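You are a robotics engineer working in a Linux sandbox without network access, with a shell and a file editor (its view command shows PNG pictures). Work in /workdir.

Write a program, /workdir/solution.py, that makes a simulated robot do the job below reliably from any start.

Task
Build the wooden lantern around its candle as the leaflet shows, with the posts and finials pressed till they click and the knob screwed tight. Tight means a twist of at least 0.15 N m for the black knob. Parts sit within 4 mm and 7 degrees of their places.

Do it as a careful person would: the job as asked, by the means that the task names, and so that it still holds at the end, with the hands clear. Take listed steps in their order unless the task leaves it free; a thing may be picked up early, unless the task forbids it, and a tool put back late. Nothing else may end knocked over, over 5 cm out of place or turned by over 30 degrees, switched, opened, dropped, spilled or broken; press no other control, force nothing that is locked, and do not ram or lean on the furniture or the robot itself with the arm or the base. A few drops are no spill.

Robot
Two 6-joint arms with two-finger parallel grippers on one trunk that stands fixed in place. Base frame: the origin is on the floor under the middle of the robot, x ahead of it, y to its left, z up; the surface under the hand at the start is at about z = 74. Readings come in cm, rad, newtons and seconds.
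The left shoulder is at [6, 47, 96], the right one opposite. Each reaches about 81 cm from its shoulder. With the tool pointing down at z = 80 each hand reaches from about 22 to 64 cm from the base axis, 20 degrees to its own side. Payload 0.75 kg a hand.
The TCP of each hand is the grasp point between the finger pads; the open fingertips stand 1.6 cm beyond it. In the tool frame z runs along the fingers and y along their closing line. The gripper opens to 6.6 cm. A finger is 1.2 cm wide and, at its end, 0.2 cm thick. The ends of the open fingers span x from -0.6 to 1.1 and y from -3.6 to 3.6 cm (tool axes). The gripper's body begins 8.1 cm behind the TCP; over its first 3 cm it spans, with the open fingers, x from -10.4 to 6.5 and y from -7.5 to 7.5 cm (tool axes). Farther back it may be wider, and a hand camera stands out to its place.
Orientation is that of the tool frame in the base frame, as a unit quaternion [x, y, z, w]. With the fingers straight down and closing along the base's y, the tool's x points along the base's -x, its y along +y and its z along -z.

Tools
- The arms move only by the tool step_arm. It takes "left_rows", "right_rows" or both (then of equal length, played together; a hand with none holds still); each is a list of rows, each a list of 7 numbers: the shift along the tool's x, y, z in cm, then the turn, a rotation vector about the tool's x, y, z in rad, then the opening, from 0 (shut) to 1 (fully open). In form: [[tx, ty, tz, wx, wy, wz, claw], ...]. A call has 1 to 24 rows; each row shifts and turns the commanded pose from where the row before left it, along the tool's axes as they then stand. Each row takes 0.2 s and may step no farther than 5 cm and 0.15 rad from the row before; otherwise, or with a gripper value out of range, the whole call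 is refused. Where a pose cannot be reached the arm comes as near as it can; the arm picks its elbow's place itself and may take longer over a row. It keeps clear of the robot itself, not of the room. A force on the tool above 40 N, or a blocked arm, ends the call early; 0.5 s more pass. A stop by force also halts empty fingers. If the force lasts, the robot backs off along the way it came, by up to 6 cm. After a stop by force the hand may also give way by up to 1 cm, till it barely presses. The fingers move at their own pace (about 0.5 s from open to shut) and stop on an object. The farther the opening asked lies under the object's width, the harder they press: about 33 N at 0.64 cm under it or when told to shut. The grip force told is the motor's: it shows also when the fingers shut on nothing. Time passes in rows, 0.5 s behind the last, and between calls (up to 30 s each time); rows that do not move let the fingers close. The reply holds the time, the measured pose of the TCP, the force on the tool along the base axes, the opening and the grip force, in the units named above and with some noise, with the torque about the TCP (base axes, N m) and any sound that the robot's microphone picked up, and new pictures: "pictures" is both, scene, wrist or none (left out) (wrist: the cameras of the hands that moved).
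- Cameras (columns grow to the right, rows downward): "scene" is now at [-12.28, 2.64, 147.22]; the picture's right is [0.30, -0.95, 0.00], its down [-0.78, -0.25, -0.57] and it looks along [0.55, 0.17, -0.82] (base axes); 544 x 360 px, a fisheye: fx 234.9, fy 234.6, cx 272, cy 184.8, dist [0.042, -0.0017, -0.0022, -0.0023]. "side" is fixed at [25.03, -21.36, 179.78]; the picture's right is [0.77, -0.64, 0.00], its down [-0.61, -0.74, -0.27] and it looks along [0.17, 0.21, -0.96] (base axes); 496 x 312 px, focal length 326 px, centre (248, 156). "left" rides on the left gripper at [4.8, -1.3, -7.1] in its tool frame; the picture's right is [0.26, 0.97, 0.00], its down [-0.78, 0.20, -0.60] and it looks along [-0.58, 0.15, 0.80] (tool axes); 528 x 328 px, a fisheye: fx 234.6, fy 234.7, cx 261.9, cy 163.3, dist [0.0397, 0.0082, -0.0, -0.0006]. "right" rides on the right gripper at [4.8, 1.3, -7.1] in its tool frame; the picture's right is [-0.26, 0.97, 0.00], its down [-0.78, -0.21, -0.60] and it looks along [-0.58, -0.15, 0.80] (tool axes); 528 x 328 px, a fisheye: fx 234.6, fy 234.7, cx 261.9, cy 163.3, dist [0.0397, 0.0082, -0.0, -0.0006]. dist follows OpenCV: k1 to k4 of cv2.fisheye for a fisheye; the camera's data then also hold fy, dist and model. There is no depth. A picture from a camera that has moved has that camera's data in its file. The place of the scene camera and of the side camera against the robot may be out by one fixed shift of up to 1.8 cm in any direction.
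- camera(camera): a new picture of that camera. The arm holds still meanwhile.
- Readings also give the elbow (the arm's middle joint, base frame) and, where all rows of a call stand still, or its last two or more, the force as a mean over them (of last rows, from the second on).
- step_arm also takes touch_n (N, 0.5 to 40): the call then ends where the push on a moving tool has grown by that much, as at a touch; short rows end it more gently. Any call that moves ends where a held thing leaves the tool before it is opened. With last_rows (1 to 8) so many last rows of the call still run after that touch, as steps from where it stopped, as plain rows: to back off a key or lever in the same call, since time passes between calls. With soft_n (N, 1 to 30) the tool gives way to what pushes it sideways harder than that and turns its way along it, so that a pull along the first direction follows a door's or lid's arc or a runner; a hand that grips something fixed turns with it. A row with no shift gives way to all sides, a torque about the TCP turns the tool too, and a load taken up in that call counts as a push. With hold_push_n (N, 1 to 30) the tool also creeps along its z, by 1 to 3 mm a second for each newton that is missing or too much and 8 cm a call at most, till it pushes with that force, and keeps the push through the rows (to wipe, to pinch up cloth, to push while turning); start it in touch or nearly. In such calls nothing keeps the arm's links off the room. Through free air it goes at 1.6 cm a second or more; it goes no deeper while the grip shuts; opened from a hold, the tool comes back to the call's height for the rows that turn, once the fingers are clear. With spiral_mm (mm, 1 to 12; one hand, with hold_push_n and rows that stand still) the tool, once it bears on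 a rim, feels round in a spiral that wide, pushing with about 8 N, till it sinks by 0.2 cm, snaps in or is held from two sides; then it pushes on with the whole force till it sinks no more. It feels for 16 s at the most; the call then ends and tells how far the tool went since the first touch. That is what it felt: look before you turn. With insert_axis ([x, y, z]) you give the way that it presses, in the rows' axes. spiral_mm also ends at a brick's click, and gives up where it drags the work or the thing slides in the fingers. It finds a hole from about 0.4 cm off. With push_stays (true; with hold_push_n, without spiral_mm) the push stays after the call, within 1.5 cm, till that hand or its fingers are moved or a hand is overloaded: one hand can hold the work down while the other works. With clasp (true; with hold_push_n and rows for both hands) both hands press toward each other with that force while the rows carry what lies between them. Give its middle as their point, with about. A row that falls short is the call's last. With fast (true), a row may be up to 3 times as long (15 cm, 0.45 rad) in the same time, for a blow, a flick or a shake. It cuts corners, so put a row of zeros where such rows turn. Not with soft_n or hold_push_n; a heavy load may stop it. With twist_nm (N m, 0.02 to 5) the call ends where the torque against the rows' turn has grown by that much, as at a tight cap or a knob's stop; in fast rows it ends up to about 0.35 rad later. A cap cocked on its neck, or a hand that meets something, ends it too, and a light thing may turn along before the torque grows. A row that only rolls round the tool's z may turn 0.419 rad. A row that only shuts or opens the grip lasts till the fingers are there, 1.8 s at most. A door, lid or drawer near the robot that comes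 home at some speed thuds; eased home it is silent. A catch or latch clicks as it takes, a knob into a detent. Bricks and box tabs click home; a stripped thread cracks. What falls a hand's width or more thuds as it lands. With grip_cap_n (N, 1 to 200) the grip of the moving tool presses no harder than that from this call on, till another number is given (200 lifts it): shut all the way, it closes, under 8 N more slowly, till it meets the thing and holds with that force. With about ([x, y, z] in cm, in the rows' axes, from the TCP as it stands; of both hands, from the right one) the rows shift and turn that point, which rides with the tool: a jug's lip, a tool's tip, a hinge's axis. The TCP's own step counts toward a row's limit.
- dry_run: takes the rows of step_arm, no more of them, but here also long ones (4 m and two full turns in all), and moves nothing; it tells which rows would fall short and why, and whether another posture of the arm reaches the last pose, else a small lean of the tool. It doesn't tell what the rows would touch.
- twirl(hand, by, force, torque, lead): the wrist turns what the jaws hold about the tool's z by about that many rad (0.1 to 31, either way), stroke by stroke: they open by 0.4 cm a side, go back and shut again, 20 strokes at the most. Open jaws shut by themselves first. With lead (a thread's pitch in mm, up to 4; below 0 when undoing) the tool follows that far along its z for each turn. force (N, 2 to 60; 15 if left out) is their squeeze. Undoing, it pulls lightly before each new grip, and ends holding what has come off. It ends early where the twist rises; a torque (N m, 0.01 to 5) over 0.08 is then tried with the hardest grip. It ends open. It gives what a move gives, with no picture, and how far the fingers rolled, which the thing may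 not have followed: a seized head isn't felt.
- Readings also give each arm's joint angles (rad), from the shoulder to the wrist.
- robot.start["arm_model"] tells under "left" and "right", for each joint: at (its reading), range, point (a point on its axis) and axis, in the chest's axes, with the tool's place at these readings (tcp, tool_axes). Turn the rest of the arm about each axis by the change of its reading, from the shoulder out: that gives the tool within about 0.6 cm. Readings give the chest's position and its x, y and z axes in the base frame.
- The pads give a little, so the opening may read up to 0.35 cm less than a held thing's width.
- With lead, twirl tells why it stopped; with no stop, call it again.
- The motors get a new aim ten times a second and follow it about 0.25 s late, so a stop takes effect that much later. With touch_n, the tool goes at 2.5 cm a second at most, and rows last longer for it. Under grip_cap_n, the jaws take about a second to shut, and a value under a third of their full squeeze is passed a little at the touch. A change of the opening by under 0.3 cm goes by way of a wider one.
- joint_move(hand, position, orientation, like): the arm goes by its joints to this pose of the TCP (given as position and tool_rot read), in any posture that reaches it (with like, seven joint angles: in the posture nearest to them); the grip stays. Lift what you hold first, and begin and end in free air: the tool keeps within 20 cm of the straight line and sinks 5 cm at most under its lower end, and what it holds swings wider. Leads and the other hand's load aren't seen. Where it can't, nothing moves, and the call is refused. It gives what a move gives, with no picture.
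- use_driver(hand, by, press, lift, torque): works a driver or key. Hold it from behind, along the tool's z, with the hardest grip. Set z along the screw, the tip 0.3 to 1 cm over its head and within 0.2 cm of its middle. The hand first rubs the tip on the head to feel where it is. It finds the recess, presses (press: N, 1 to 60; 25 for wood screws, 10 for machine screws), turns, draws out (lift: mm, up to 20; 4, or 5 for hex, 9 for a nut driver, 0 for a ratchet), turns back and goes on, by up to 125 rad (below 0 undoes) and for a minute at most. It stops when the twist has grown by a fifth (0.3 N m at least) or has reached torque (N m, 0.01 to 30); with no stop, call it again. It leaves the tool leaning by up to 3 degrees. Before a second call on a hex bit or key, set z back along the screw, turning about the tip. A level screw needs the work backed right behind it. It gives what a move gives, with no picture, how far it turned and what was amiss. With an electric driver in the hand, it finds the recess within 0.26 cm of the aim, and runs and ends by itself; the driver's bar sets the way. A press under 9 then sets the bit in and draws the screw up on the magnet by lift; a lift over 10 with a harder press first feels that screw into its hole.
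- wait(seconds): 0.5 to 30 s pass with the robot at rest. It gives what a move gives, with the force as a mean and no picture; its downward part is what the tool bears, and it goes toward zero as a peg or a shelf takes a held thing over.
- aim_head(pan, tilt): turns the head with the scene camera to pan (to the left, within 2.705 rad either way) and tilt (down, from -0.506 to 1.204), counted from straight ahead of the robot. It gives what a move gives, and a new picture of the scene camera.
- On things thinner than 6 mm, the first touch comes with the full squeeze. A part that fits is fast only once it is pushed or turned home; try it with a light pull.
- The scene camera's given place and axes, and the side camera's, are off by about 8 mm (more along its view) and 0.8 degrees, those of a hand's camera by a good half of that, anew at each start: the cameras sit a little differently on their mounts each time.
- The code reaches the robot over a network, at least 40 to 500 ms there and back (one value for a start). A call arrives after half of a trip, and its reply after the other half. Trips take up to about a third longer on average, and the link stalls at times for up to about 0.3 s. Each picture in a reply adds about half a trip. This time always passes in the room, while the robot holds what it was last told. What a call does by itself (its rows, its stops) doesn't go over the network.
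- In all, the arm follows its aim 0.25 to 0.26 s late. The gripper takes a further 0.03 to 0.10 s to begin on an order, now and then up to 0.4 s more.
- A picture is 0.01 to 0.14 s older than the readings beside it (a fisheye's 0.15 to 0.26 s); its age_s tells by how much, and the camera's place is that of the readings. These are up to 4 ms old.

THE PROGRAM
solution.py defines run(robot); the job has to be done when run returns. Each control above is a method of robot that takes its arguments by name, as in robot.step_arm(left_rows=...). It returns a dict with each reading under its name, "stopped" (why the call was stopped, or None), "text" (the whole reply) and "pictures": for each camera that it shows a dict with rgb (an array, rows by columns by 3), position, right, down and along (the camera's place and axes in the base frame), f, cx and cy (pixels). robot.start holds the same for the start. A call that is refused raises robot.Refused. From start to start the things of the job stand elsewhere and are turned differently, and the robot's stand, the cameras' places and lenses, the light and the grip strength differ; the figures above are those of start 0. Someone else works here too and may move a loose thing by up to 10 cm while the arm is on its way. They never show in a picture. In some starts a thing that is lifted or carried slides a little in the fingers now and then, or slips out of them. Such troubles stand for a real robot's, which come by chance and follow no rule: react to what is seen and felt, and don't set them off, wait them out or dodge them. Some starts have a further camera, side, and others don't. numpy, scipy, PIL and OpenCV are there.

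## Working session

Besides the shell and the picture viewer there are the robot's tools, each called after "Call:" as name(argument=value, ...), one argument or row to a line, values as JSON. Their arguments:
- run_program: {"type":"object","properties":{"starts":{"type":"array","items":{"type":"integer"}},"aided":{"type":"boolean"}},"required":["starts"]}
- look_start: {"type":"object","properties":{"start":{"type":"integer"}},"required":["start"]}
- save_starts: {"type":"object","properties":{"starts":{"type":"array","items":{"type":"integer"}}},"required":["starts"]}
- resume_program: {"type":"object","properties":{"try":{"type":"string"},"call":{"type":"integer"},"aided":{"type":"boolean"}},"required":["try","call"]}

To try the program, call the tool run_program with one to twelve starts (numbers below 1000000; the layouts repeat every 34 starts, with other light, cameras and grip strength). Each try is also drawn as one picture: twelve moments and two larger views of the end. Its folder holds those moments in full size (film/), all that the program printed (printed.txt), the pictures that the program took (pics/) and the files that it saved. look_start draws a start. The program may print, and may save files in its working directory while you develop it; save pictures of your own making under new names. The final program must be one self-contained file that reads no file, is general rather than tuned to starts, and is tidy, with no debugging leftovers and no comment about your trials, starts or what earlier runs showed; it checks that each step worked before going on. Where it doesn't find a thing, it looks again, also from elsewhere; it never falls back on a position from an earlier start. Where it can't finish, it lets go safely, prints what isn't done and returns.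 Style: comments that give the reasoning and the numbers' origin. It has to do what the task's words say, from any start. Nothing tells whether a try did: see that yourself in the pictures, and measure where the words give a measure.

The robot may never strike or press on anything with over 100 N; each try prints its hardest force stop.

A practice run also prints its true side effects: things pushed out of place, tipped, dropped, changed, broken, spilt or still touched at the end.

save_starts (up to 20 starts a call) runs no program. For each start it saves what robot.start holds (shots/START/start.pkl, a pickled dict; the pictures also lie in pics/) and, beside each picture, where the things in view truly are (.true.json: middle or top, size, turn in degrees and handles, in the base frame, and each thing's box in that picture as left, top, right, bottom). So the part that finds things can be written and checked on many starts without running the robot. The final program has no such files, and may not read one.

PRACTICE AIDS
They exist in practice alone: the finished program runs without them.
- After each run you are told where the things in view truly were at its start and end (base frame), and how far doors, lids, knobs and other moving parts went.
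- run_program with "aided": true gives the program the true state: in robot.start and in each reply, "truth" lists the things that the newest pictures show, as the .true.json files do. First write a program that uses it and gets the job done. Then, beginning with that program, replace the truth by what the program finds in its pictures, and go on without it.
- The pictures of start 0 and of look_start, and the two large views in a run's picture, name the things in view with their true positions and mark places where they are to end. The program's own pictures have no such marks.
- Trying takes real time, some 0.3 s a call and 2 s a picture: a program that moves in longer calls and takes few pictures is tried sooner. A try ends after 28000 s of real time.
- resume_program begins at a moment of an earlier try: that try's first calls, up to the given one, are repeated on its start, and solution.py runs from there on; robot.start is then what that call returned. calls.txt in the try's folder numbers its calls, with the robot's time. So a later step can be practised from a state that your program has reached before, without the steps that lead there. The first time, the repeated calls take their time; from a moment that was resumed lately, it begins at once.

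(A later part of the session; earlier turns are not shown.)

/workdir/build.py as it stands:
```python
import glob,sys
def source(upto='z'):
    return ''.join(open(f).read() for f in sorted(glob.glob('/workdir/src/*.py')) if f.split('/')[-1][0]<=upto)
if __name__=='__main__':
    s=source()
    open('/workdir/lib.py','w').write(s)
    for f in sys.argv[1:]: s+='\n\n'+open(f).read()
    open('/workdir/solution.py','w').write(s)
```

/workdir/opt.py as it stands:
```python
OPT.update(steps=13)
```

```bash
cd /workdir; cat src/d_*.py; cat lg.py see.py fake.py
```

```text
# ---------------------------------------------------------------- finding things

def box_corners(middle, half):
    return middle + half * np.array(list(itertools.product((-1, 1), repeat=3)))


class Finder:
    """Finds things in pictures whose poses are known: by colour in a view from above, then by edges."""
    # For each kind: its colour, the height at which it is widest, that width, and whether it is round.
    LOOKS = {'tray': (GREEN, 1.0, TRAY_SIZE, False), 'base': (BROWN, 1.6, (14.5, 14.5), False),
             'roof': (WHITE, 2.8, (13.2, 13.2), False), 'candle': (CREAM, 5.0, (4.4, 4.4), True),
             'dish': (BROWN, 1.3, (5.8, 5.8), True), 'bead': (WHITE, 1.9, (2.1, 2.1), True),
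             'knob': (BLACK, 1.8, (3.0, 3.0), True), 'finial': (BLACK, 1.2, (1.8, 1.8), True),
             **{name: (BROWN, 1.1, (wide, wide), False) for name, wide in BLOCK_WIDTHS.items()}}
    AREA = np.array([[14.0, -78.0], [92.0, 70.0]])   # all of the table that either arm can reach

    def __init__(self, world):
        self.world = world
        self.probe = Thing(world, None, pose(), np.zeros(6))   # stands in for a guess while it is tested
        self.front = None   # the table's front edge, as x = front[0] + front[1] * y

    def floor_at(self, place):
        """The height of what a thing would stand on here."""
        for tray in self.world.of('tray'):
            if (abs(carry(inverse(tray.pose()), place)[:2]) < np.array(TRAY_SIZE) / 2).all():
                return TABLE + TRAY_FLOOR
        return TABLE

    def on_table(self, places, margin=0.0):
        return places[..., 0] > self.front[0] + self.front[1] * places[..., 1] + margin

    def from_above(self, pictures, colour, height, cell, known=()):
        """The colour on a level plane and how well each cell was seen, leaving out what known things hide."""
        x, y = (np.arange(low, high, cell) for low, high in self.AREA.T)
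        grid = np.stack(np.meshgrid(x, y, [TABLE + height], indexing='ij'), -1)[:, :, 0]
        total, weight = np.zeros(grid.shape[:2], np.float32), np.zeros(grid.shape[:2], np.float32)
        coarse = grid[::4, ::4]   # the projection is smooth, so every fourth cell is enough
        index = np.mgrid[:len(x), :len(y)].astype(np.float32) / 4
        for picture in pictures:
            free = picture.free.copy()
            for thing in known:
                for block in thing.shape.blocks:
                    picture.blot(free, carry(thing.pose(), box_corners(*block)), 1)
            way = picture.T[:3, 3] - coarse
            sharpness = np.maximum(way[..., 2], 0) ** 4 / norm(way) ** 6 * 30 ** 2   # near and steep counts most
            maps = np.dstack([picture.pixels(coarse), sharpness]).astype(np.float32)
            u, v, sharpness = cv2.split(cv2.remap(maps, index[1], index[0], cv2.INTER_LINEAR, borderMode=cv2.BORDER_REPLICATE))
            seen = sharpness * cv2.remap(free, u, v, cv2.INTER_NEAREST)
            total += seen * cv2.remap(picture.paint[colour], u, v, cv2.INTER_LINEAR) / 255
            weight += seen
        return grid, total / (weight + 1e-6), np.minimum(weight / 0.02, 1)

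    def find_front_edge(self, pictures):
        """The table begins where the brown floor and the robot's black stand end."""
        grid, brown, seen = self.from_above(pictures, BROWN, 0, 0.5)
        off = (brown + self.from_above(pictures, BLACK, 0, 0.5)[1] > 0.5) * seen
        on = seen - off
        split = (np.cumsum(off - 1.5 * on, 0)[:70]).argmax(0)
        columns = np.flatnonzero((abs(grid[0, :, 1]) < 45) & (split > 0) & (seen[split + 3, np.arange(len(split))] > 0.9))
        x, y = grid[split[columns], columns, 0] + 0.25, grid[0, columns, 1]
        lines = [(np.median(x - slope * y), slope) for slope in np.arange(-0.3, 0.3, 0.01)]
        self.front = min(lines, key=lambda line: np.minimum(abs(x - line[0] - line[1] * y), 1.5).sum())

    def find_leaflet(self, picture):
        """The leaflet is the one leaning sheet that is full of print and has plain wall around it."""
        light = picture.tones[..., 0].astype(np.float32)
        printed = cv2.morphologyEx(light, cv2.MORPH_BLACKHAT, np.ones((7, 7))) > 0.15 * cv2.dilate(light, np.ones((7, 7)))
        printed = cv2.blur(cv2.morphologyEx(printed.astype(np.float32), cv2.MORPH_CLOSE, np.ones((9, 9))), (3, 3))
        wide, high = SHAPES['leaflet'].half[1], SHAPES['leaflet'].height
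        sheet = [(0, y, z) for y in np.linspace(2 - wide, wide - 2, 10) for z in np.linspace(2, high - 2, 8)]
        around = [(0, y, z) for y in (-wide - 0.5, wide + 0.5) for z in np.linspace(8, high, 10)]
        around += [(0, y, high + 1) for y in np.linspace(-wide, wide, 12)]
        places = np.mgrid[52:84:0.7, -25:25:0.7, TABLE:TABLE + 1].reshape(3, -1).T
        options = []
        for yaw in np.arange(-0.3, 0.31, 0.05):
            R = about_z(yaw) @ about_y(LEAFLET_LEAN)
            inside, outside = (picture.sample(printed, picture.pixels(places[:, None] + np.array(points) @ R.T)).mean(1)
                               for points in (sheet, around))
            options.append(((inside - outside).max(), pose(places[(inside - outside).argmax()], R)))
        return self.world.add('leaflet', max(options, key=lambda option: option[0])[1], spread(1.0, 0.01, 0.01, 0.04))

    def guesses(self, kind, pictures, count, known):
        """The poses at which the kind's colour fills its outline and stops there, best first."""
        colour, height, size, is_round = self.LOOKS[kind]
        cell = max(0.25, size[0] / 24)
        grid, paint, seen = self.from_above(pictures, colour, height, cell, known)
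        band = max(0.7, size[0] / 10)
        half = int((norm(size) / 2 + band) / cell) + 1
        cells = np.mgrid[-half:half + 1, -half:half + 1].transpose(1, 2, 0) * cell
        yaws = [0] if is_round else np.radians(np.arange(-30, 31, 5) if kind == 'tray' else np.arange(-45, 45, 10))
        scores = []
        for yaw in yaws:
            beyond = norm(cells) - size[0] / 2 if is_round else (abs(cells @ about_z(yaw)[:2, :2]) - np.array(size) / 2).max(-1)
            means = []
            for kernel, doubt in (((beyond < 0) & (beyond > -2 * band), 0.25), ((beyond > 0) & (beyond < band), 0.05)):
                kernel = (kernel / kernel.sum()).astype(np.float32)
                means.append(cv2.filter2D(paint * seen, -1, kernel) / (cv2.filter2D(seen, -1, kernel) * (1 - doubt) + doubt))
            scores.append(means[0] - means[1])
        best = np.max(scores, 0)
        if self.front is not None:
            best *= self.on_table(grid)
        found = []
        for _ in range(count):
            i, j = np.unravel_index(best.argmax(), best.shape)
            if best[i, j] < 0.2:
                break
            place = grid[i, j] * [1, 1, 0]
            floor = TABLE if kind in ('tray', 'base') else TABLE + 1.4 if kind == 'roof' else self.floor_at(place)
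            found.append((float(best[i, j]), upright(place + floor * UP, yaws[np.argmax([score[i, j] for score in scores])])))
            best[norm(grid[..., :2] - place[:2]) < 0.7 * size[1]] = 0
        return found

    def settle(self, thing, pictures, doubt):
        """Fits one thing to its four best pictures; returns the share of its edges found, and how many were sought."""
        start, prior, middle = thing.pose(), np.diag(np.asarray(doubt, float) ** -2), thing.middle()
        others = [(other.shape, other.pose()) for other in self.world.things if other is not thing]
        sights = []
        for picture in sorted(pictures, key=lambda picture: norm(picture.T[:3, 3] - middle)):
            if len(sights) < 4 and picture.has(picture.free, picture.pixels(middle)):
                sights += [sight for sight in [Sight(picture, thing, start, others)] if sight.count >= 10]
        for reach in (16, 12, 8, 5, 3.5, 2.5)[2 * (thing.shape.height < 5):] if sights else ():
            for sight in sights:
                sight.project(thing.pose())
                sight.search(reach)
            to_middle = np.block([[np.eye(3), skew(thing.pose()[:3, 3] - thing.middle())], [np.zeros((3, 3)), np.eye(3)]])
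            H, g = (sum(terms) for terms in zip(*(sight.evidence() for sight in sights)))
            step = np.linalg.solve(to_middle.T @ H @ to_middle + prior, to_middle.T @ g + prior @ step_to(start, thing.pose()))
            thing.put(nudged(thing.pose(), step), doubt)
        return agreement(sights), sum(sight.worth.sum() for sight in sights)

    def find(self, kinds, pictures):
        """Adds to the world those of the kinds that show in the pictures, the clearest first."""
        kinds, found = list(kinds), []
        for group in (('roof', 'candle'), tuple(self.LOOKS)):   # tall things hide small ones
            options, known = [], [thing for thing in self.world.things if thing.kind not in ('tray', 'wall', 'stand')]
            for kind in sorted(set(kinds) & set(group)):
                self.probe.kind, self.probe.shape = kind, SHAPES[kind]
                for score, T in self.guesses(kind, pictures, kinds.count(kind) + 3, known):
                    self.probe.put(T, self.doubt(kind, 0.6))
                    share, worth = self.settle(self.probe, pictures, self.doubt(kind, 0.6))
                    options.append((share * worth / (worth + 4) + 0.3 * score, kind, self.probe.pose()))
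            for merit, kind, T in sorted(options, key=lambda option: -option[0]):
                taken = any(norm(T[:2, 3] - thing.pose()[:2, 3]) < 0.8 * max(thing.shape.half[0], SHAPES[kind].half[0])
                            for thing in found if thing.kind != 'roof')
                if merit > 0.6 and kind in kinds and not taken:
                    found.append(self.world.add(kind, T, self.doubt(kind, 0.25)))
                    kinds.remove(kind)
        return found

    @staticmethod
    def doubt(kind, shift):
        """Loose parts stand flat, but the roof may lie askew on a rim or on other parts."""
        return spread(shift, shift, shift / 5, shift / 4) if kind == 'roof' else spread(shift, 0.02, 0.003, shift / 3)
# lg.py START[:RUN] [from-regex] [n]: compact log
import sys,re
from see import rd
t=open(rd(sys.argv[1])+'/log.txt').read().split('\n'); k=0
if len(sys.argv)>2: k=next(i for i,l in enumerate(t) if re.search(sys.argv[2],l))
out=[]
for l in t[k:]:
    if l.startswith('  ') and 'Trouble' not in l and '--tb' not in sys.argv: continue
    l=re.sub(r' +',' ',l).replace('[ ','[').replace(' ]',']').replace('0.','.').replace('look ','').replace('-. ','0 ')
    l=re.sub(r'^\[(\d+) \d+s\]',r'\1',l)
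    if out and re.match(r'\d+ [lr] ',l) and re.match(r'\d+ [lr] ',out[-1]) and 'miss' in l and 'miss' in out[-1] and int(l.split()[0])==int(out[-1].split()[0])+1:
        out[-1]=out[-1].split(' miss')[0]+' '+l.split(' ',1)[1]
    else: out.append(l[:330])
print('\n'.join(out[:int(sys.argv[3]) if len(sys.argv)>3 else 999]))
# see.py START[:RUN] call call ... [--raw] [--crop=x0,y0,x1,y1] [--sc=2] [--cols=2]: pictures with the fitted edges
import sys,pickle,glob,os,cv2,numpy as np
from PIL import Image
from tools import sheet
def rd(a):
    s,_,n=a.partition(':'); return sorted(glob.glob(f'/workdir/runs/{"%03d"%int(n) if n else "*"}_start{s}'))[-1]
def stream(f):
    f=open(f,'rb'); out=[]
    while True:
        try: out.append(pickle.load(f))
        except Exception: return out
def first(d): return int(open(d+'/log.txt').readline()[1:].split()[0])
def pics(d):
    L=stream(d+'/log.pkl'); n0=first(d); out={}
    for c in('left','right','scene','side'):
        F=sorted(glob.glob(f'{d}/pics/*_{c}.png'),key=lambda f:int(os.path.basename(f).split('_')[0])); use=[k for k,e in enumerate(L) if c in e[2]['pictures']]
        for k,f in zip(use[::-1],F[::-1]): out.setdefault(n0+k,{})[c]=f
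    return L,n0,out
if __name__=='__main__':
    o=dict(a[2:].partition('=')[::2] for a in sys.argv if a.startswith('--')); A=[a for a in sys.argv[1:] if not a.startswith('--')]
    ims=[]; lab=[]; sc=float(o.get('sc',1.5))
    for a in A:
        if a[0]=='s' or a is A[0]: d=rd(a.lstrip('s')); L,n0,P=pics(d); D={e[0]:e for e in stream(d+'/dots.pkl')}; continue
        n=int(a); f=list(P[n].values())[0]; im=np.array(Image.open(f).convert('RGB')); h,w=im.shape[:2]
        if 'gamma' in o: im=(255*(im/255)**float(o['gamma'])).astype(np.uint8)
        im=cv2.resize(im,None,fx=sc,fy=sc,interpolation=cv2.INTER_CUBIC)
        if n in D and 'raw' not in o:
            free=np.unpackbits(D[n][3])[:h*w].reshape(h,w); cs,_=cv2.findContours(cv2.resize(free,None,fx=sc,fy=sc,interpolation=0),cv2.RETR_LIST,cv2.CHAIN_APPROX_SIMPLE); cv2.drawContours(im,cs,-1,(90,90,255),1)
            for u,v,g in D[n][2]: cv2.circle(im,(int(((u+.5)*sc-.5)*16),int(((v+.5)*sc-.5)*16)),14,(0,255,255) if g else (255,0,0),-1,cv2.LINE_AA,4)
        if 'crop' in o: x0,y0,x1,y1=(int(float(v)*sc) for v in o['crop'].split(',')); im=im[y0:y1,x0:x1]
        ims.append(im); lab.append(n)
    sheet(ims,int(o.get('cols',2)),'/workdir/v/a.png',1,lab)
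# kinematic dry run of the job logic on recorded layouts (no vision, no physics)
import build,sys,time,pickle,os,glob,traceback,types
src=build.source()+'\n'+open('harness.py').read().replace("exec(open('/workdir/opt.py').read())","")
exec(compile(src,'lib_fake','exec')); open('lib_fake','w').write(src)
class Fake:
    class Refused(Exception): pass
    def __init__(s):
        s.start=pickle.load(open('/workdir/shots/0/start.pkl','rb')); s.t=0
        s.q={h:np.array(s.start[h+'_joint angles'])[READINGS]*SIGNS[h] for h in HANDS}; s.g={h:6.6 for h in HANDS}; s.rows=0
    def reply(s):
        r=dict(stopped=None,text='click',time=s.t,pictures={})
        for h in HANDS:
            r[h+'_joint angles']=np.insert(s.q[h]*SIGNS[h],2,0); r[h+'_finger_gap']=s.g[h]; r[h+'_ft_force']=[0,0,0]; r[h+'_torque']=[0,0,0]
        return r
    def joint_move(s,**k): return s.reply()
    def wait(s,**k): return s.reply()
    def twirl(s,**k): s.g[k['hand']]=4; return {**s.reply(),'text':'twist'}
    def step_arm(s,**k):
        for h in HANDS:
            for row in k.get(h+'_rows',[]):
                assert norm(row[:3])<=5 and norm(row[3:6])<=.15,row
                T=linkage(h,s.q[h])[0]@pose(row[:3],turn(row[3:6])); s.q[h]=joints_for(h,T); s.g[h]=row[6]*6.6 or GRIPS[OPT['focus'].kind][2]; s.t+=.2
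        s.t+=.7; return s.reply()
Hand.SAG=Hand.SAG*0; Hand.PLAY=Hand.PLAY*0; Hand.STIFFNESS=Hand.STIFFNESS*1e5
class AnySight(dict):
    def __missing__(s,k): return types.SimpleNamespace(share=1.,worth=np.ones(30),count=30)
def nolook(b,h,*a,**k): NPIC[0]+=1; return types.SimpleNamespace(sights=AnySight(),T=h.camera.pose())
Bench.look=nolook
def layout(n):
    return pickle.load(open(f'/workdir/layouts/{n}.pkl','rb'))
def fake(n,verbose=False):
    os.chdir('/tmp'); LOGF[:]=[open(f'/tmp/fake{n}.txt','w')]; PX[:]=[Proxy(Fake())]; B[:]=[]; B.append(Builder(PX[0])); b=B[0]; things,front=layout(n); made=[]; NPIC[0]=0
    for kind,T,par in things: made.append(b.world.add(kind,T,np.zeros(6),None if par is None else made[par]))
    b.bench.finder.front=front; b.todo.pop(0); t0=time.process_time()
    for h in b.bench.hands.values(): b.bench.park(h)
    try: b.build(); res='ok'
    except Exception as e: res='FAILED %s %r'%(b.todo[:1],e); log(traceback.format_exc()); verbose and traceback.print_exc()
    txt=open(f'/tmp/fake{n}.txt').read().split('\n'); P=[l.split() for l in txt if ' plan ' in l]
    print(n,res,'site',None if b.site is None else b.site[:2,3],'t %.0f cpu %.0f pics %d'%(PX[0].t,time.process_time()-t0,NPIC[0]),'moves',len(P),'hard:',' '.join('%s:%s:%s'%(p[3][:3],p[p.index('cost')-1][0],p[p.index('cost')+1]) for p in P if float(p[p.index('cost')+1])>2.5),flush=True)
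def checkpoint(*a): pass
Pk=lambda f:types.SimpleNamespace(dump=lambda b:None)
if __name__=='__main__':
    for n in sys.argv[1:]: fake(int(n),len(sys.argv)==2)
```

```bash
cd /workdir; export OMP_NUM_THREADS=1 OPENBLAS_NUM_THREADS=1; python build.py harness.py; ls runs | tail -5
```

```text
010_start36
011_start39
012_start39
012_start42
013_start39
```

Call:
run_program(
  starts=[39,42,36],
  aided=true,
)

```text
start 39: the program ran to its end; ended at 213 s after 87 calls; force stops 0; side effects: none; picture: runs/014_start39/film.png
truly, at the start (base frame, cm): lantern base middle [54.9, 1.0, 75.3], turned 11.0 degrees; candle dish middle [48.6, -35.3, 75.2], turned 93.0 degrees; battery candle middle [56.8, -34.4, 78.9], turned -153.0 degrees; cross panel middle [38.5, 36.9, 80.9], turned -93.0 degrees; cross panel middle [43.7, 36.6, 80.9], turned -93.0 degrees; cross panel middle [48.9, 36.3, 80.9], turned -93.0 degrees; cross panel middle [54.1, 36.0, 80.9], turned -93.0 degrees; roof plate middle [52.8, -19.4, 79.6], turned -178.0 degrees; large roof block middle [28.9, -4.3, 74.6], turned 148.0 degrees; medium roof block middle [41.7, -3.4, 74.6], turned -158.0 degrees; small roof block middle [33.5, -38.8, 75.1], turned 25.0 degrees; white bead middle [31.5, 42.7, 75.4], turned -122.0 degrees; corner post middle [37.8, 23.9, 82.0], turned -93.0 degrees; corner post middle [43.0, 23.6, 82.0], turned -93.0 degrees; corner post middle [48.2, 23.3, 82.0], turned -93.0 degrees; corner post middle [53.4, 23.0, 82.0], turned -93.0 degrees
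truly, at the end (base frame, cm): lantern base middle [31.5, 4.0, 75.3], turned -7.0 degrees; candle dish middle [48.6, -35.3, 75.2], turned 93.0 degrees; battery candle middle [56.8, -34.4, 78.9], turned -153.0 degrees; cross panel middle [38.5, 36.9, 80.9], turned -93.0 degrees; cross panel middle [43.7, 36.6, 80.9], turned -93.0 degrees; cross panel middle [48.9, 36.3, 80.9], turned -93.0 degrees; cross panel middle [54.1, 36.0, 80.9], turned -93.0 degrees; roof plate middle [52.8, -19.4, 79.6], turned -178.0 degrees; large roof block middle [41.3, -50.1, 74.6], turned 75.0 degrees; medium roof block middle [39.7, -28.2, 75.1], turned -45.0 degrees; small roof block middle [33.5, -38.8, 75.1], turned 25.0 degrees; white bead middle [31.5, 42.7, 75.4], turned -122.0 degrees; corner post middle [37.8, 23.9, 82.0], turned -93.0 degrees; corner post middle [43.0, 23.6, 82.0], turned -93.0 degrees; corner post middle [48.2, 23.3, 82.0], turned -93.0 degrees; corner post middle [53.4, 23.0, 82.0], turned -93.0 degrees
FAILED ['dish'] Trouble('the left hand has no clear way')
calls 87 pics 29 cpu 40 left 11

start 42: the program ran to its end; ended at 189 s after 68 calls; force stops 0; side effects: none; picture: runs/014_start42/film.png
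truly, at the start (base frame, cm): lantern base middle [49.6, 10.0, 75.3], turned 99.0 degrees; candle dish middle [67.6, -26.0, 74.7], turned -72.0 degrees; battery candle middle [60.3, -7.2, 78.4], turned -152.0 degrees; cross panel middle [38.1, 40.7, 80.9], turned -86.0 degrees; cross panel middle [43.3, 41.1, 80.9], turned -86.0 degrees; cross panel middle [48.5, 41.4, 80.9], turned -86.0 degrees; cross panel middle [53.7, 41.8, 80.9], turned -86.0 degrees; roof plate middle [42.4, -30.7, 79.4], turned -93.0 degrees; large roof block middle [31.7, -7.4, 74.6], turned 90.0 degrees; medium roof block middle [36.7, -29.4, 75.1], turned -69.0 degrees; small roof block middle [54.6, -45.7, 74.6], turned 84.0 degrees; white bead middle [42.3, 33.8, 75.4], turned -6.0 degrees; corner post middle [39.1, 27.7, 82.0], turned -86.0 degrees; corner post middle [44.2, 28.1, 82.0], turned -86.0 degrees; corner post middle [49.4, 28.5, 82.0], turned -86.0 degrees; corner post middle [54.6, 28.8, 82.0], turned -86.0 degrees
truly, at the end (base frame, cm): lantern base middle [49.6, 10.0, 75.3], turned 99.0 degrees; candle dish middle [67.6, -26.0, 74.7], turned -72.0 degrees; battery candle middle [60.3, -7.2, 78.4], turned -152.0 degrees; cross panel middle [38.1, 40.7, 80.9], turned -86.0 degrees; cross panel middle [43.3, 41.1, 80.9], turned -86.0 degrees; cross panel middle [48.5, 41.4, 80.9], turned -86.0 degrees; cross panel middle [53.7, 41.8, 80.9], turned -86.0 degrees; roof plate middle [42.4, -30.7, 79.4], turned -93.0 degrees; large roof block middle [31.7, -7.4, 74.6], turned 90.0 degrees; small roof block middle [54.6, -45.7, 74.6], turned 84.0 degrees; white bead middle [42.3, 33.8, 75.4], turned -6.0 degrees; corner post middle [39.1, 27.7, 82.0], turned -86.0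 degrees; corner post middle [44.2, 28.1, 82.0], turned -86.0 degrees; corner post middle [49.4, 28.5, 82.0], turned -86.0 degrees; corner post middle [54.6, 28.8, 82.0], turned -86.0 degrees; black knob middle [33.8, 34.4, 76.0], turned 174.0 degrees
FAILED ['base'] Trouble('the finial is not where it was')
calls 68 pics 24 cpu 32 left 12

start 36: the program ran to its end; ended at 139 s after 47 calls; force stops 0; side effects: none; picture: runs/014_start36/film.png
truly, at the start (base frame, cm): lantern base middle [53.9, -1.3, 75.3], turned 23.0 degrees; candle dish middle [36.0, -36.9, 75.2], turned -161.0 degrees; battery candle middle [39.4, -29.5, 78.9], turned -95.0 degrees; cross panel middle [45.7, 35.9, 80.9], turned -85.0 degrees; cross panel middle [50.8, 36.3, 80.9], turned -85.0 degrees; cross panel middle [56.0, 36.8, 80.9], turned -85.0 degrees; cross panel middle [61.2, 37.2, 80.9], turned -85.0 degrees; roof plate middle [54.2, -27.6, 79.6], turned 94.0 degrees; large roof block middle [38.9, -19.6, 75.1], turned 14.0 degrees; medium roof block middle [34.9, -47.8, 74.6], turned 176.0 degrees; small roof block middle [47.7, -51.6, 74.6], turned -83.0 degrees; white bead middle [32.5, 12.5, 74.9], turned 45.0 degrees; corner post middle [46.8, 22.9, 82.0], turned -85.0 degrees; corner post middle [52.0, 23.4, 82.0], turned -85.0 degrees; corner post middle [57.1, 23.8, 82.0], turned -85.0 degrees; corner post middle [62.3, 24.2, 82.0], turned -85.0 degrees
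truly, at the end (base frame, cm): lantern base middle [53.9, -1.3, 75.3], turned 23.0 degrees; candle dish middle [36.0, -36.9, 75.2], turned -161.0 degrees; battery candle middle [39.4, -29.5, 78.9], turned -95.0 degrees; cross panel middle [45.7, 35.9, 80.9], turned -85.0 degrees; cross panel middle [50.8, 36.3, 80.9], turned -85.0 degrees; cross panel middle [56.0, 36.8, 80.9], turned -85.0 degrees; cross panel middle [61.2, 37.2, 80.9], turned -85.0 degrees; roof plate middle [54.2, -27.6, 79.6], turned 94.0 degrees; large roof block middle [38.9, -19.6, 75.1], turned 14.0 degrees; medium roof block middle [34.9, -47.8, 74.6], turned 176.0 degrees; small roof block middle [47.7, -51.6, 74.6], turned -83.0 degrees; white bead middle [32.5, 12.5, 74.9], turned 45.0 degrees; corner post middle [46.8, 22.9, 82.0], turned -85.0 degrees; corner post middle [52.0, 23.4, 82.0], turned -85.0 degrees; corner post middle [57.1, 23.8, 82.0], turned -85.0 degrees; corner post middle [62.3, 24.2, 82.0], turned -85.0 degrees
FAILED ['base'] Trouble('the knob is not where it was')
calls 47 pics 18 cpu 29 left 12
```

```bash
cd /workdir; export OMP_NUM_THREADS=1 OPENBLAS_NUM_THREADS=1; python lg.py 39 'found' 60 --tb | cut -c1-260; echo; python lg.py 42 found 30; echo; python lg.py 36 found 30
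```

```text
35 found 12 of 12 [('roo', 53.2, -19.4), ('can', 57.1, -34.3), ('fin', 37.2, -11.4), ('fin', 32.7, -11.3), ('fin', 32.9, -22.6), ('med', 42.1, -3.2), ('dis', 48.9, -35.2), ('lar', 29.3, -4.1), ('kno', 29.2, 29.6), ('sma', 33.8, -38.7), ('bea', 32.2, 43.0), ('f
35 ===== base cpu 20
35 plan medium block right cost 1.6 tilt -.15 lean .00 [42.06 -3.22 74.01] -> [4. -28. 74.5] q [.14 1.03 2.03] [-.07 .87 -.13]
37 r .92 medi 1.00/68 off [-.12 -.02 -1.79]
40 r .90 medi .84/82 off [.17 -.04 -2.94]
42 r .88 medi .83/81 off [.09 .11 -.09]
43 shut 4.42
45 r .91 medi .86/68 inhand [0 -.03 -.2]
48 r .82 medi .78/66 miss [0 -.08 1.63] [6. -6. 2.] inhand [-.03 -.02 -.83]
50 lower to -.20: above .28
54 r .93 medi .93/82 off [.03 .11 -4.05]
54 plan large block right cost 1.9 tilt -.15 lean .00 [29.2 -4.15 73.98] -> [41.5 -5. 74.] q [-.01 1.14 .15] [.01 .78 .22]
56 r .92 larg 1.00/83 off [-.03 .05 -1.96]
58 r .90 larg .96/84 off [.05 -.04 -3.05]
60 r .78 larg .81/99 off [.1 -.09 .11]
61 shut 5.67
63 r .81 larg .78/88 inhand [.01 -.05 .06]
66 r .75 larg .77/88 miss [.04 -.1 1.66] [1. -1. -.] inhand [.01 -.05 .21]
68 lower to -.20: above .22
71 r .92 larg .99/84 off [0 -.22 -3.87]
71 plan base left cost 2.7 tilt .75 lean .00 [55.41 1.12 73.99] -> [32. 4. 74.] q [-.83 .72 1.37] [-1.31 .66 2.19]
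74 l .92 base .99/138 off [.28 -.4 -1.7]
77 l .93 base .94/111 off [.13 .09 -2.97]
79 l .86 base .84/84 off [-.09 .05 .01]
80 shut .74
83 lower to -.10: above .07
87 l .87 base .97/125 off [-.07 .2 -3.89] LOW larg .00/18
87 ===== dish cpu 36
87 plan dish right cost .8 tilt .15 lean .00 [48.89 -35.28 74.51] -> [31.96 4.22 76.] q [-.22 .69 1.33] [0 .96 -.]
87 Traceback (most recent call last):
 File "solution.py", line 1886, in run
 try: b.build()
 ~~~~~~~^^
 File "solution.py", line 1802, in build
 self.step(self.todo[0])
 ~~~~~~~~~^^^^^^^^^^^^^^
 File "solution.py", line 1847, in new
 r = old(*a, **k)
 File "solution.py", line 1798, in step
 self.add(name)
 ~~~~~~~~^^^^^^
 File "solution.py", line 1790, in add
 self.transfer(plan, seat)
 ~~~~~~~~~~~~~^^^^^^^^^^^^
 File "solution.py", line 1718, in transfer
 self.watch(plan, seat)
 ~~~~~~~~~~^^^^^^^^^^^^
 File "solution.py", line 1847, in new
 r = old(*a, **k)
 File "solution.py", line 1608, in watch
 bench.travel(watcher, bench.viewpoint(watcher, plan.goal[:3, 3] + seat.gates[0] * UP, .6, keep_off, solids[1]))
 ~~~~~~~~~~~~^^^^^^^^^^^^^^^^^^^^^^^^^^^^^^^^^^^^^^^^^^^^^^^^^^^^^^^^^^^^^^^^^^^^^^^^^^^^^^^^^^^^^^^^^^^^^^^^^^^^
 File "solution.py", line 1286, in travel
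 hand.follow(Router(hand, room, hand.balls()).way(hand.q, q))
 ~~~~~~~~~~~~~~~~~~~~~~~~~~~~~~~~~~~~^^^^^^^^^^^
 File "solution.py", line 1060, in way
 raise Trouble(f'the {self.hand.side} hand has no clear way')
<run_path>.Trouble: the left hand has no clear way

87 ===== end cpu 40

41 found 12 of 12 [('roo', 42.2, -31.1), ('can', 6.7, -7.9), ('fin', 38.1, 12.2), ('lar', 31.9, -7.9), ('fin', 32.1, 12.8), ('sma', 54.9, -46.6), ('fin', 52.1, -7.9), ('kno', 35.3, 2.2), ('fin', 54.2, -3.7), ('dis', 67.7, -26.8), ('bea', 42.8, 32.9), ('med', 36.7, -3.2)]
41 ===== base cpu 19
41 plan knob left cost 2.2 tilt .60 lean .00 [35.33 2.16 74.02] -> [34. 34. 74.5] q [-.65 1.09 1.93] [1.39 .6 -2.59]
44 l .84 knob .50/30 off [.13 .11 -1.82]
47 l .84 knob .44/32 off [.16 -.13 -2.85]
49 l .68 knob .29/31 off [.02 -.04 .06]
50 shut 2.76
52 l .76 knob .26/19 inhand [. . .]
56 l .69 knob .32/19 miss [.16 -.12 1.4] [-3. -7. 11.] inhand [.05 -.09 .36]
58 lower to -.20: above .17
62 l .77 knob .59/32 off [.08 -.03 -3.75]
62 plan finial right cost 2.4 tilt -.60 lean .00 [38.05 12.17 74.] -> [38.5 -18. 74.5] q [-.4 .58 -2.55] [-.39 1.48 -.56]
65 r .80 fini .95/21 off [-.22 -.03 -1.99]
68 r .55 fini .00/42 off [.02 .03 -2.87]
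68 Traceback (most recent call last):
 raise Trouble(f'the {part.kind} is not where it was')
<run_path>.Trouble: the finial is not where it was

68 ===== end cpu 32


41 found 12 of 12 [('roo', 54.9, -27.5), ('can', 4.0, -29.4), ('med', 35.4, -47.7), ('kno', 37.1, -1.6), ('lar', 39.5, -19.4), ('fin', 44.0, -39.9), ('fin', 72.0, -23.6), ('fin', 29.6, -31.4), ('sma', 48.5, -51.6), ('bea', 33.4, 13.0), ('fin', 34.8, 8.1), ('dis', 36.6, -36.8)]
41 ===== base cpu 24
41 plan knob left cost 1.5 tilt .45 lean .00 [37.14 -1.57 74.] -> [41.5 28. 74.5] q [-.03 .71 -.1] [.78 .58 -1.98]
44 l .88 knob .53/30 off [.01 .25 -11.07]
47 l .85 knob .34/32 off [.06 -.01 -2.93]
47 Traceback (most recent call last):
 raise Trouble(f'the {part.kind} is not where it was')
<run_path>.Trouble: the knob is not where it was

47 ===== end cpu 29
```

```bash
cd /workdir; export OMP_NUM_THREADS=1 OPENBLAS_NUM_THREADS=1; sed -i "s/\.replace('0\.','\.')/@@/; s/l=re.sub(r' +',' ',l)\(.*\)@@\(.*\)/l=re.sub(r'(?<![0-9])0\\\\.','.',re.sub(r' +',' ',l))\1\2/" lg.py; grep "re.sub" lg.py; python see.py 42 47 49 65 68 s36 44 47 --sc=1.5 --cols=2
```

```text
    l=re.sub(r'(?<![0-9])0\.','.',re.sub(r' +',' ',l)).replace('[ ','[').replace(' ]',']').replace('look ','').replace('-. ','0 ')
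    l=re.sub(r'^\[(\d+) \d+s\]',r'\1',l)
```

View /workdir/v/a.png

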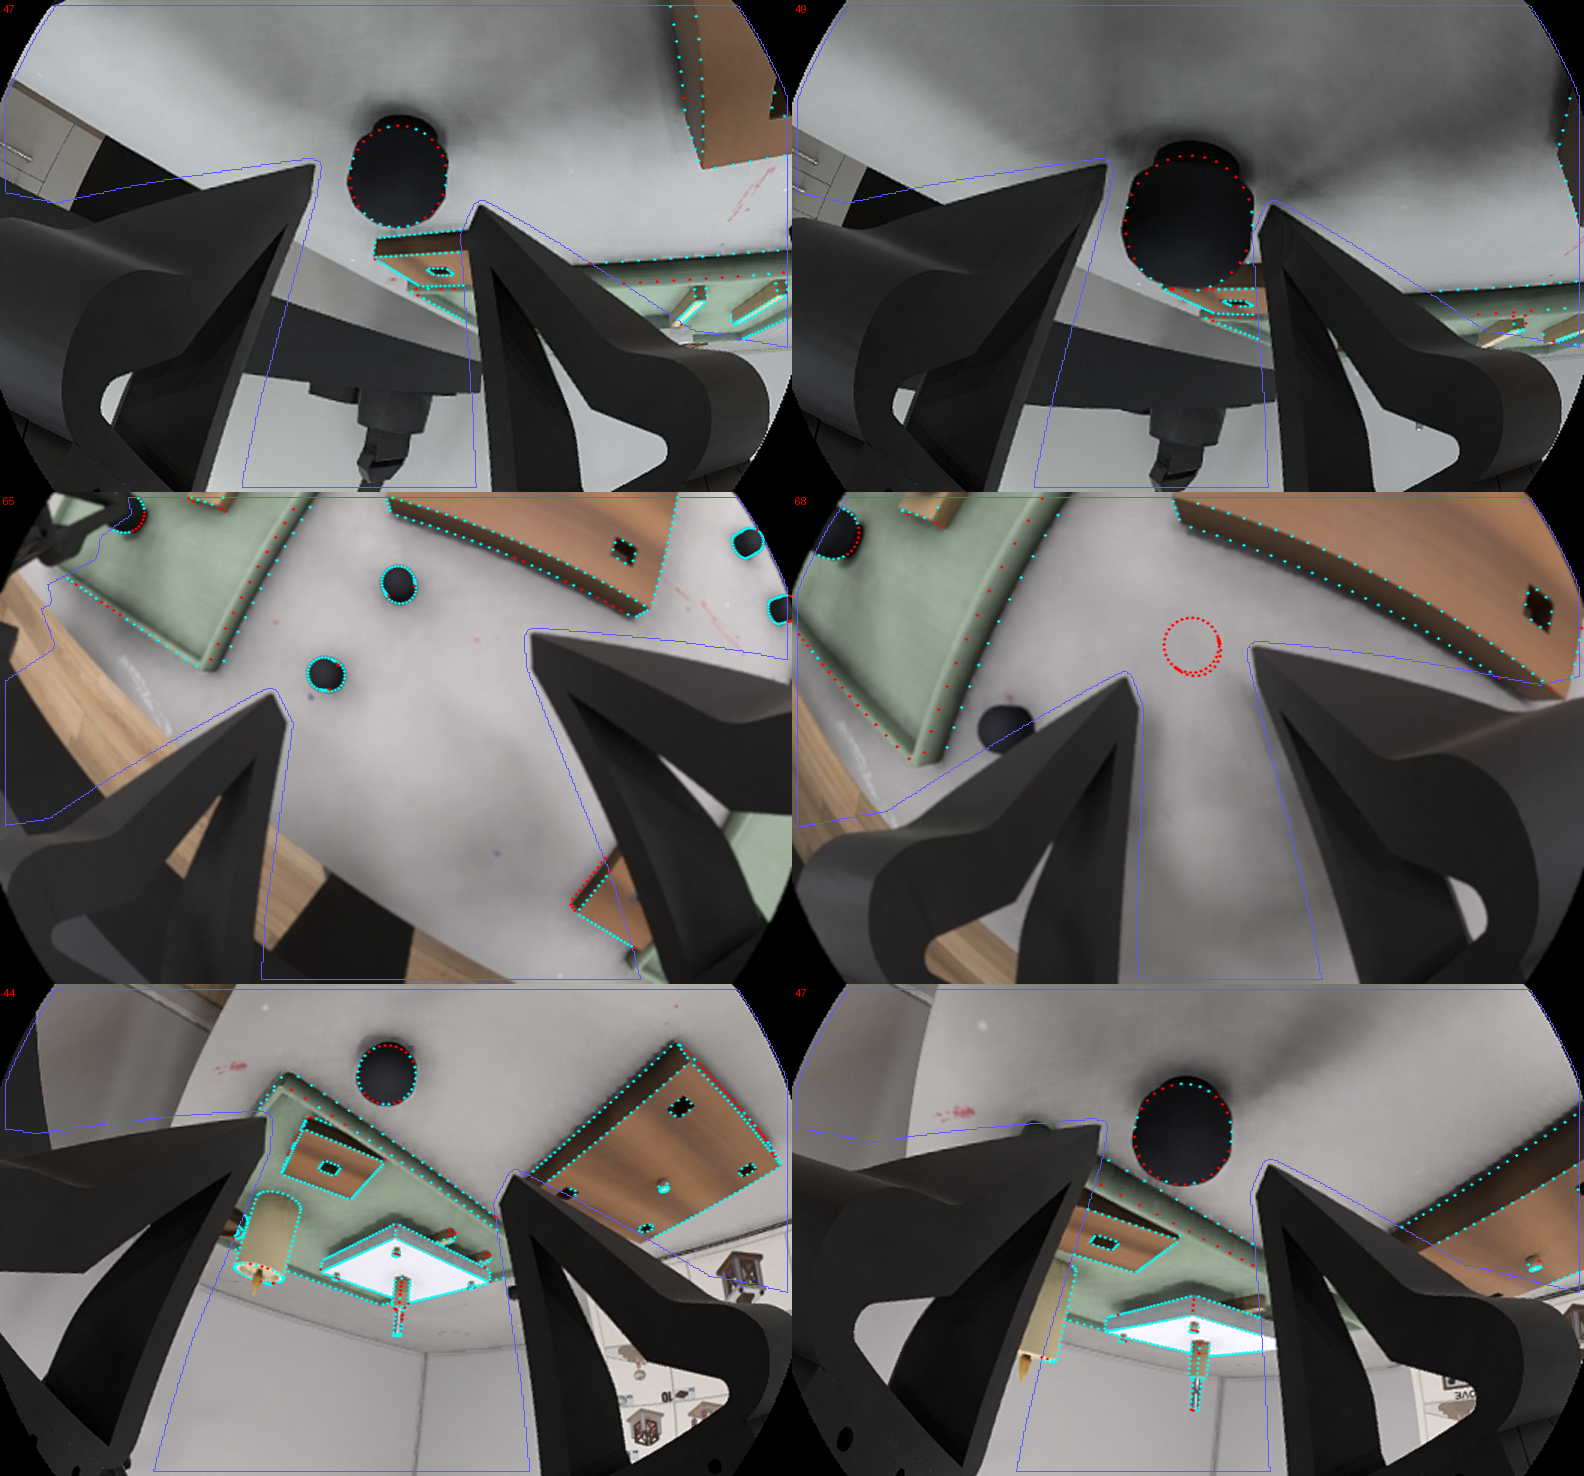

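```bash
cd /workdir; export OMP_NUM_THREADS=1 OPENBLAS_NUM_THREADS=1; python see.py 42 44 47 49 52 56 62 s36 44 47 --sc=3.5 --cols=4 --crop=200,30,330,210 --gamma=0.45 --raw
```

```text
(no output)
```

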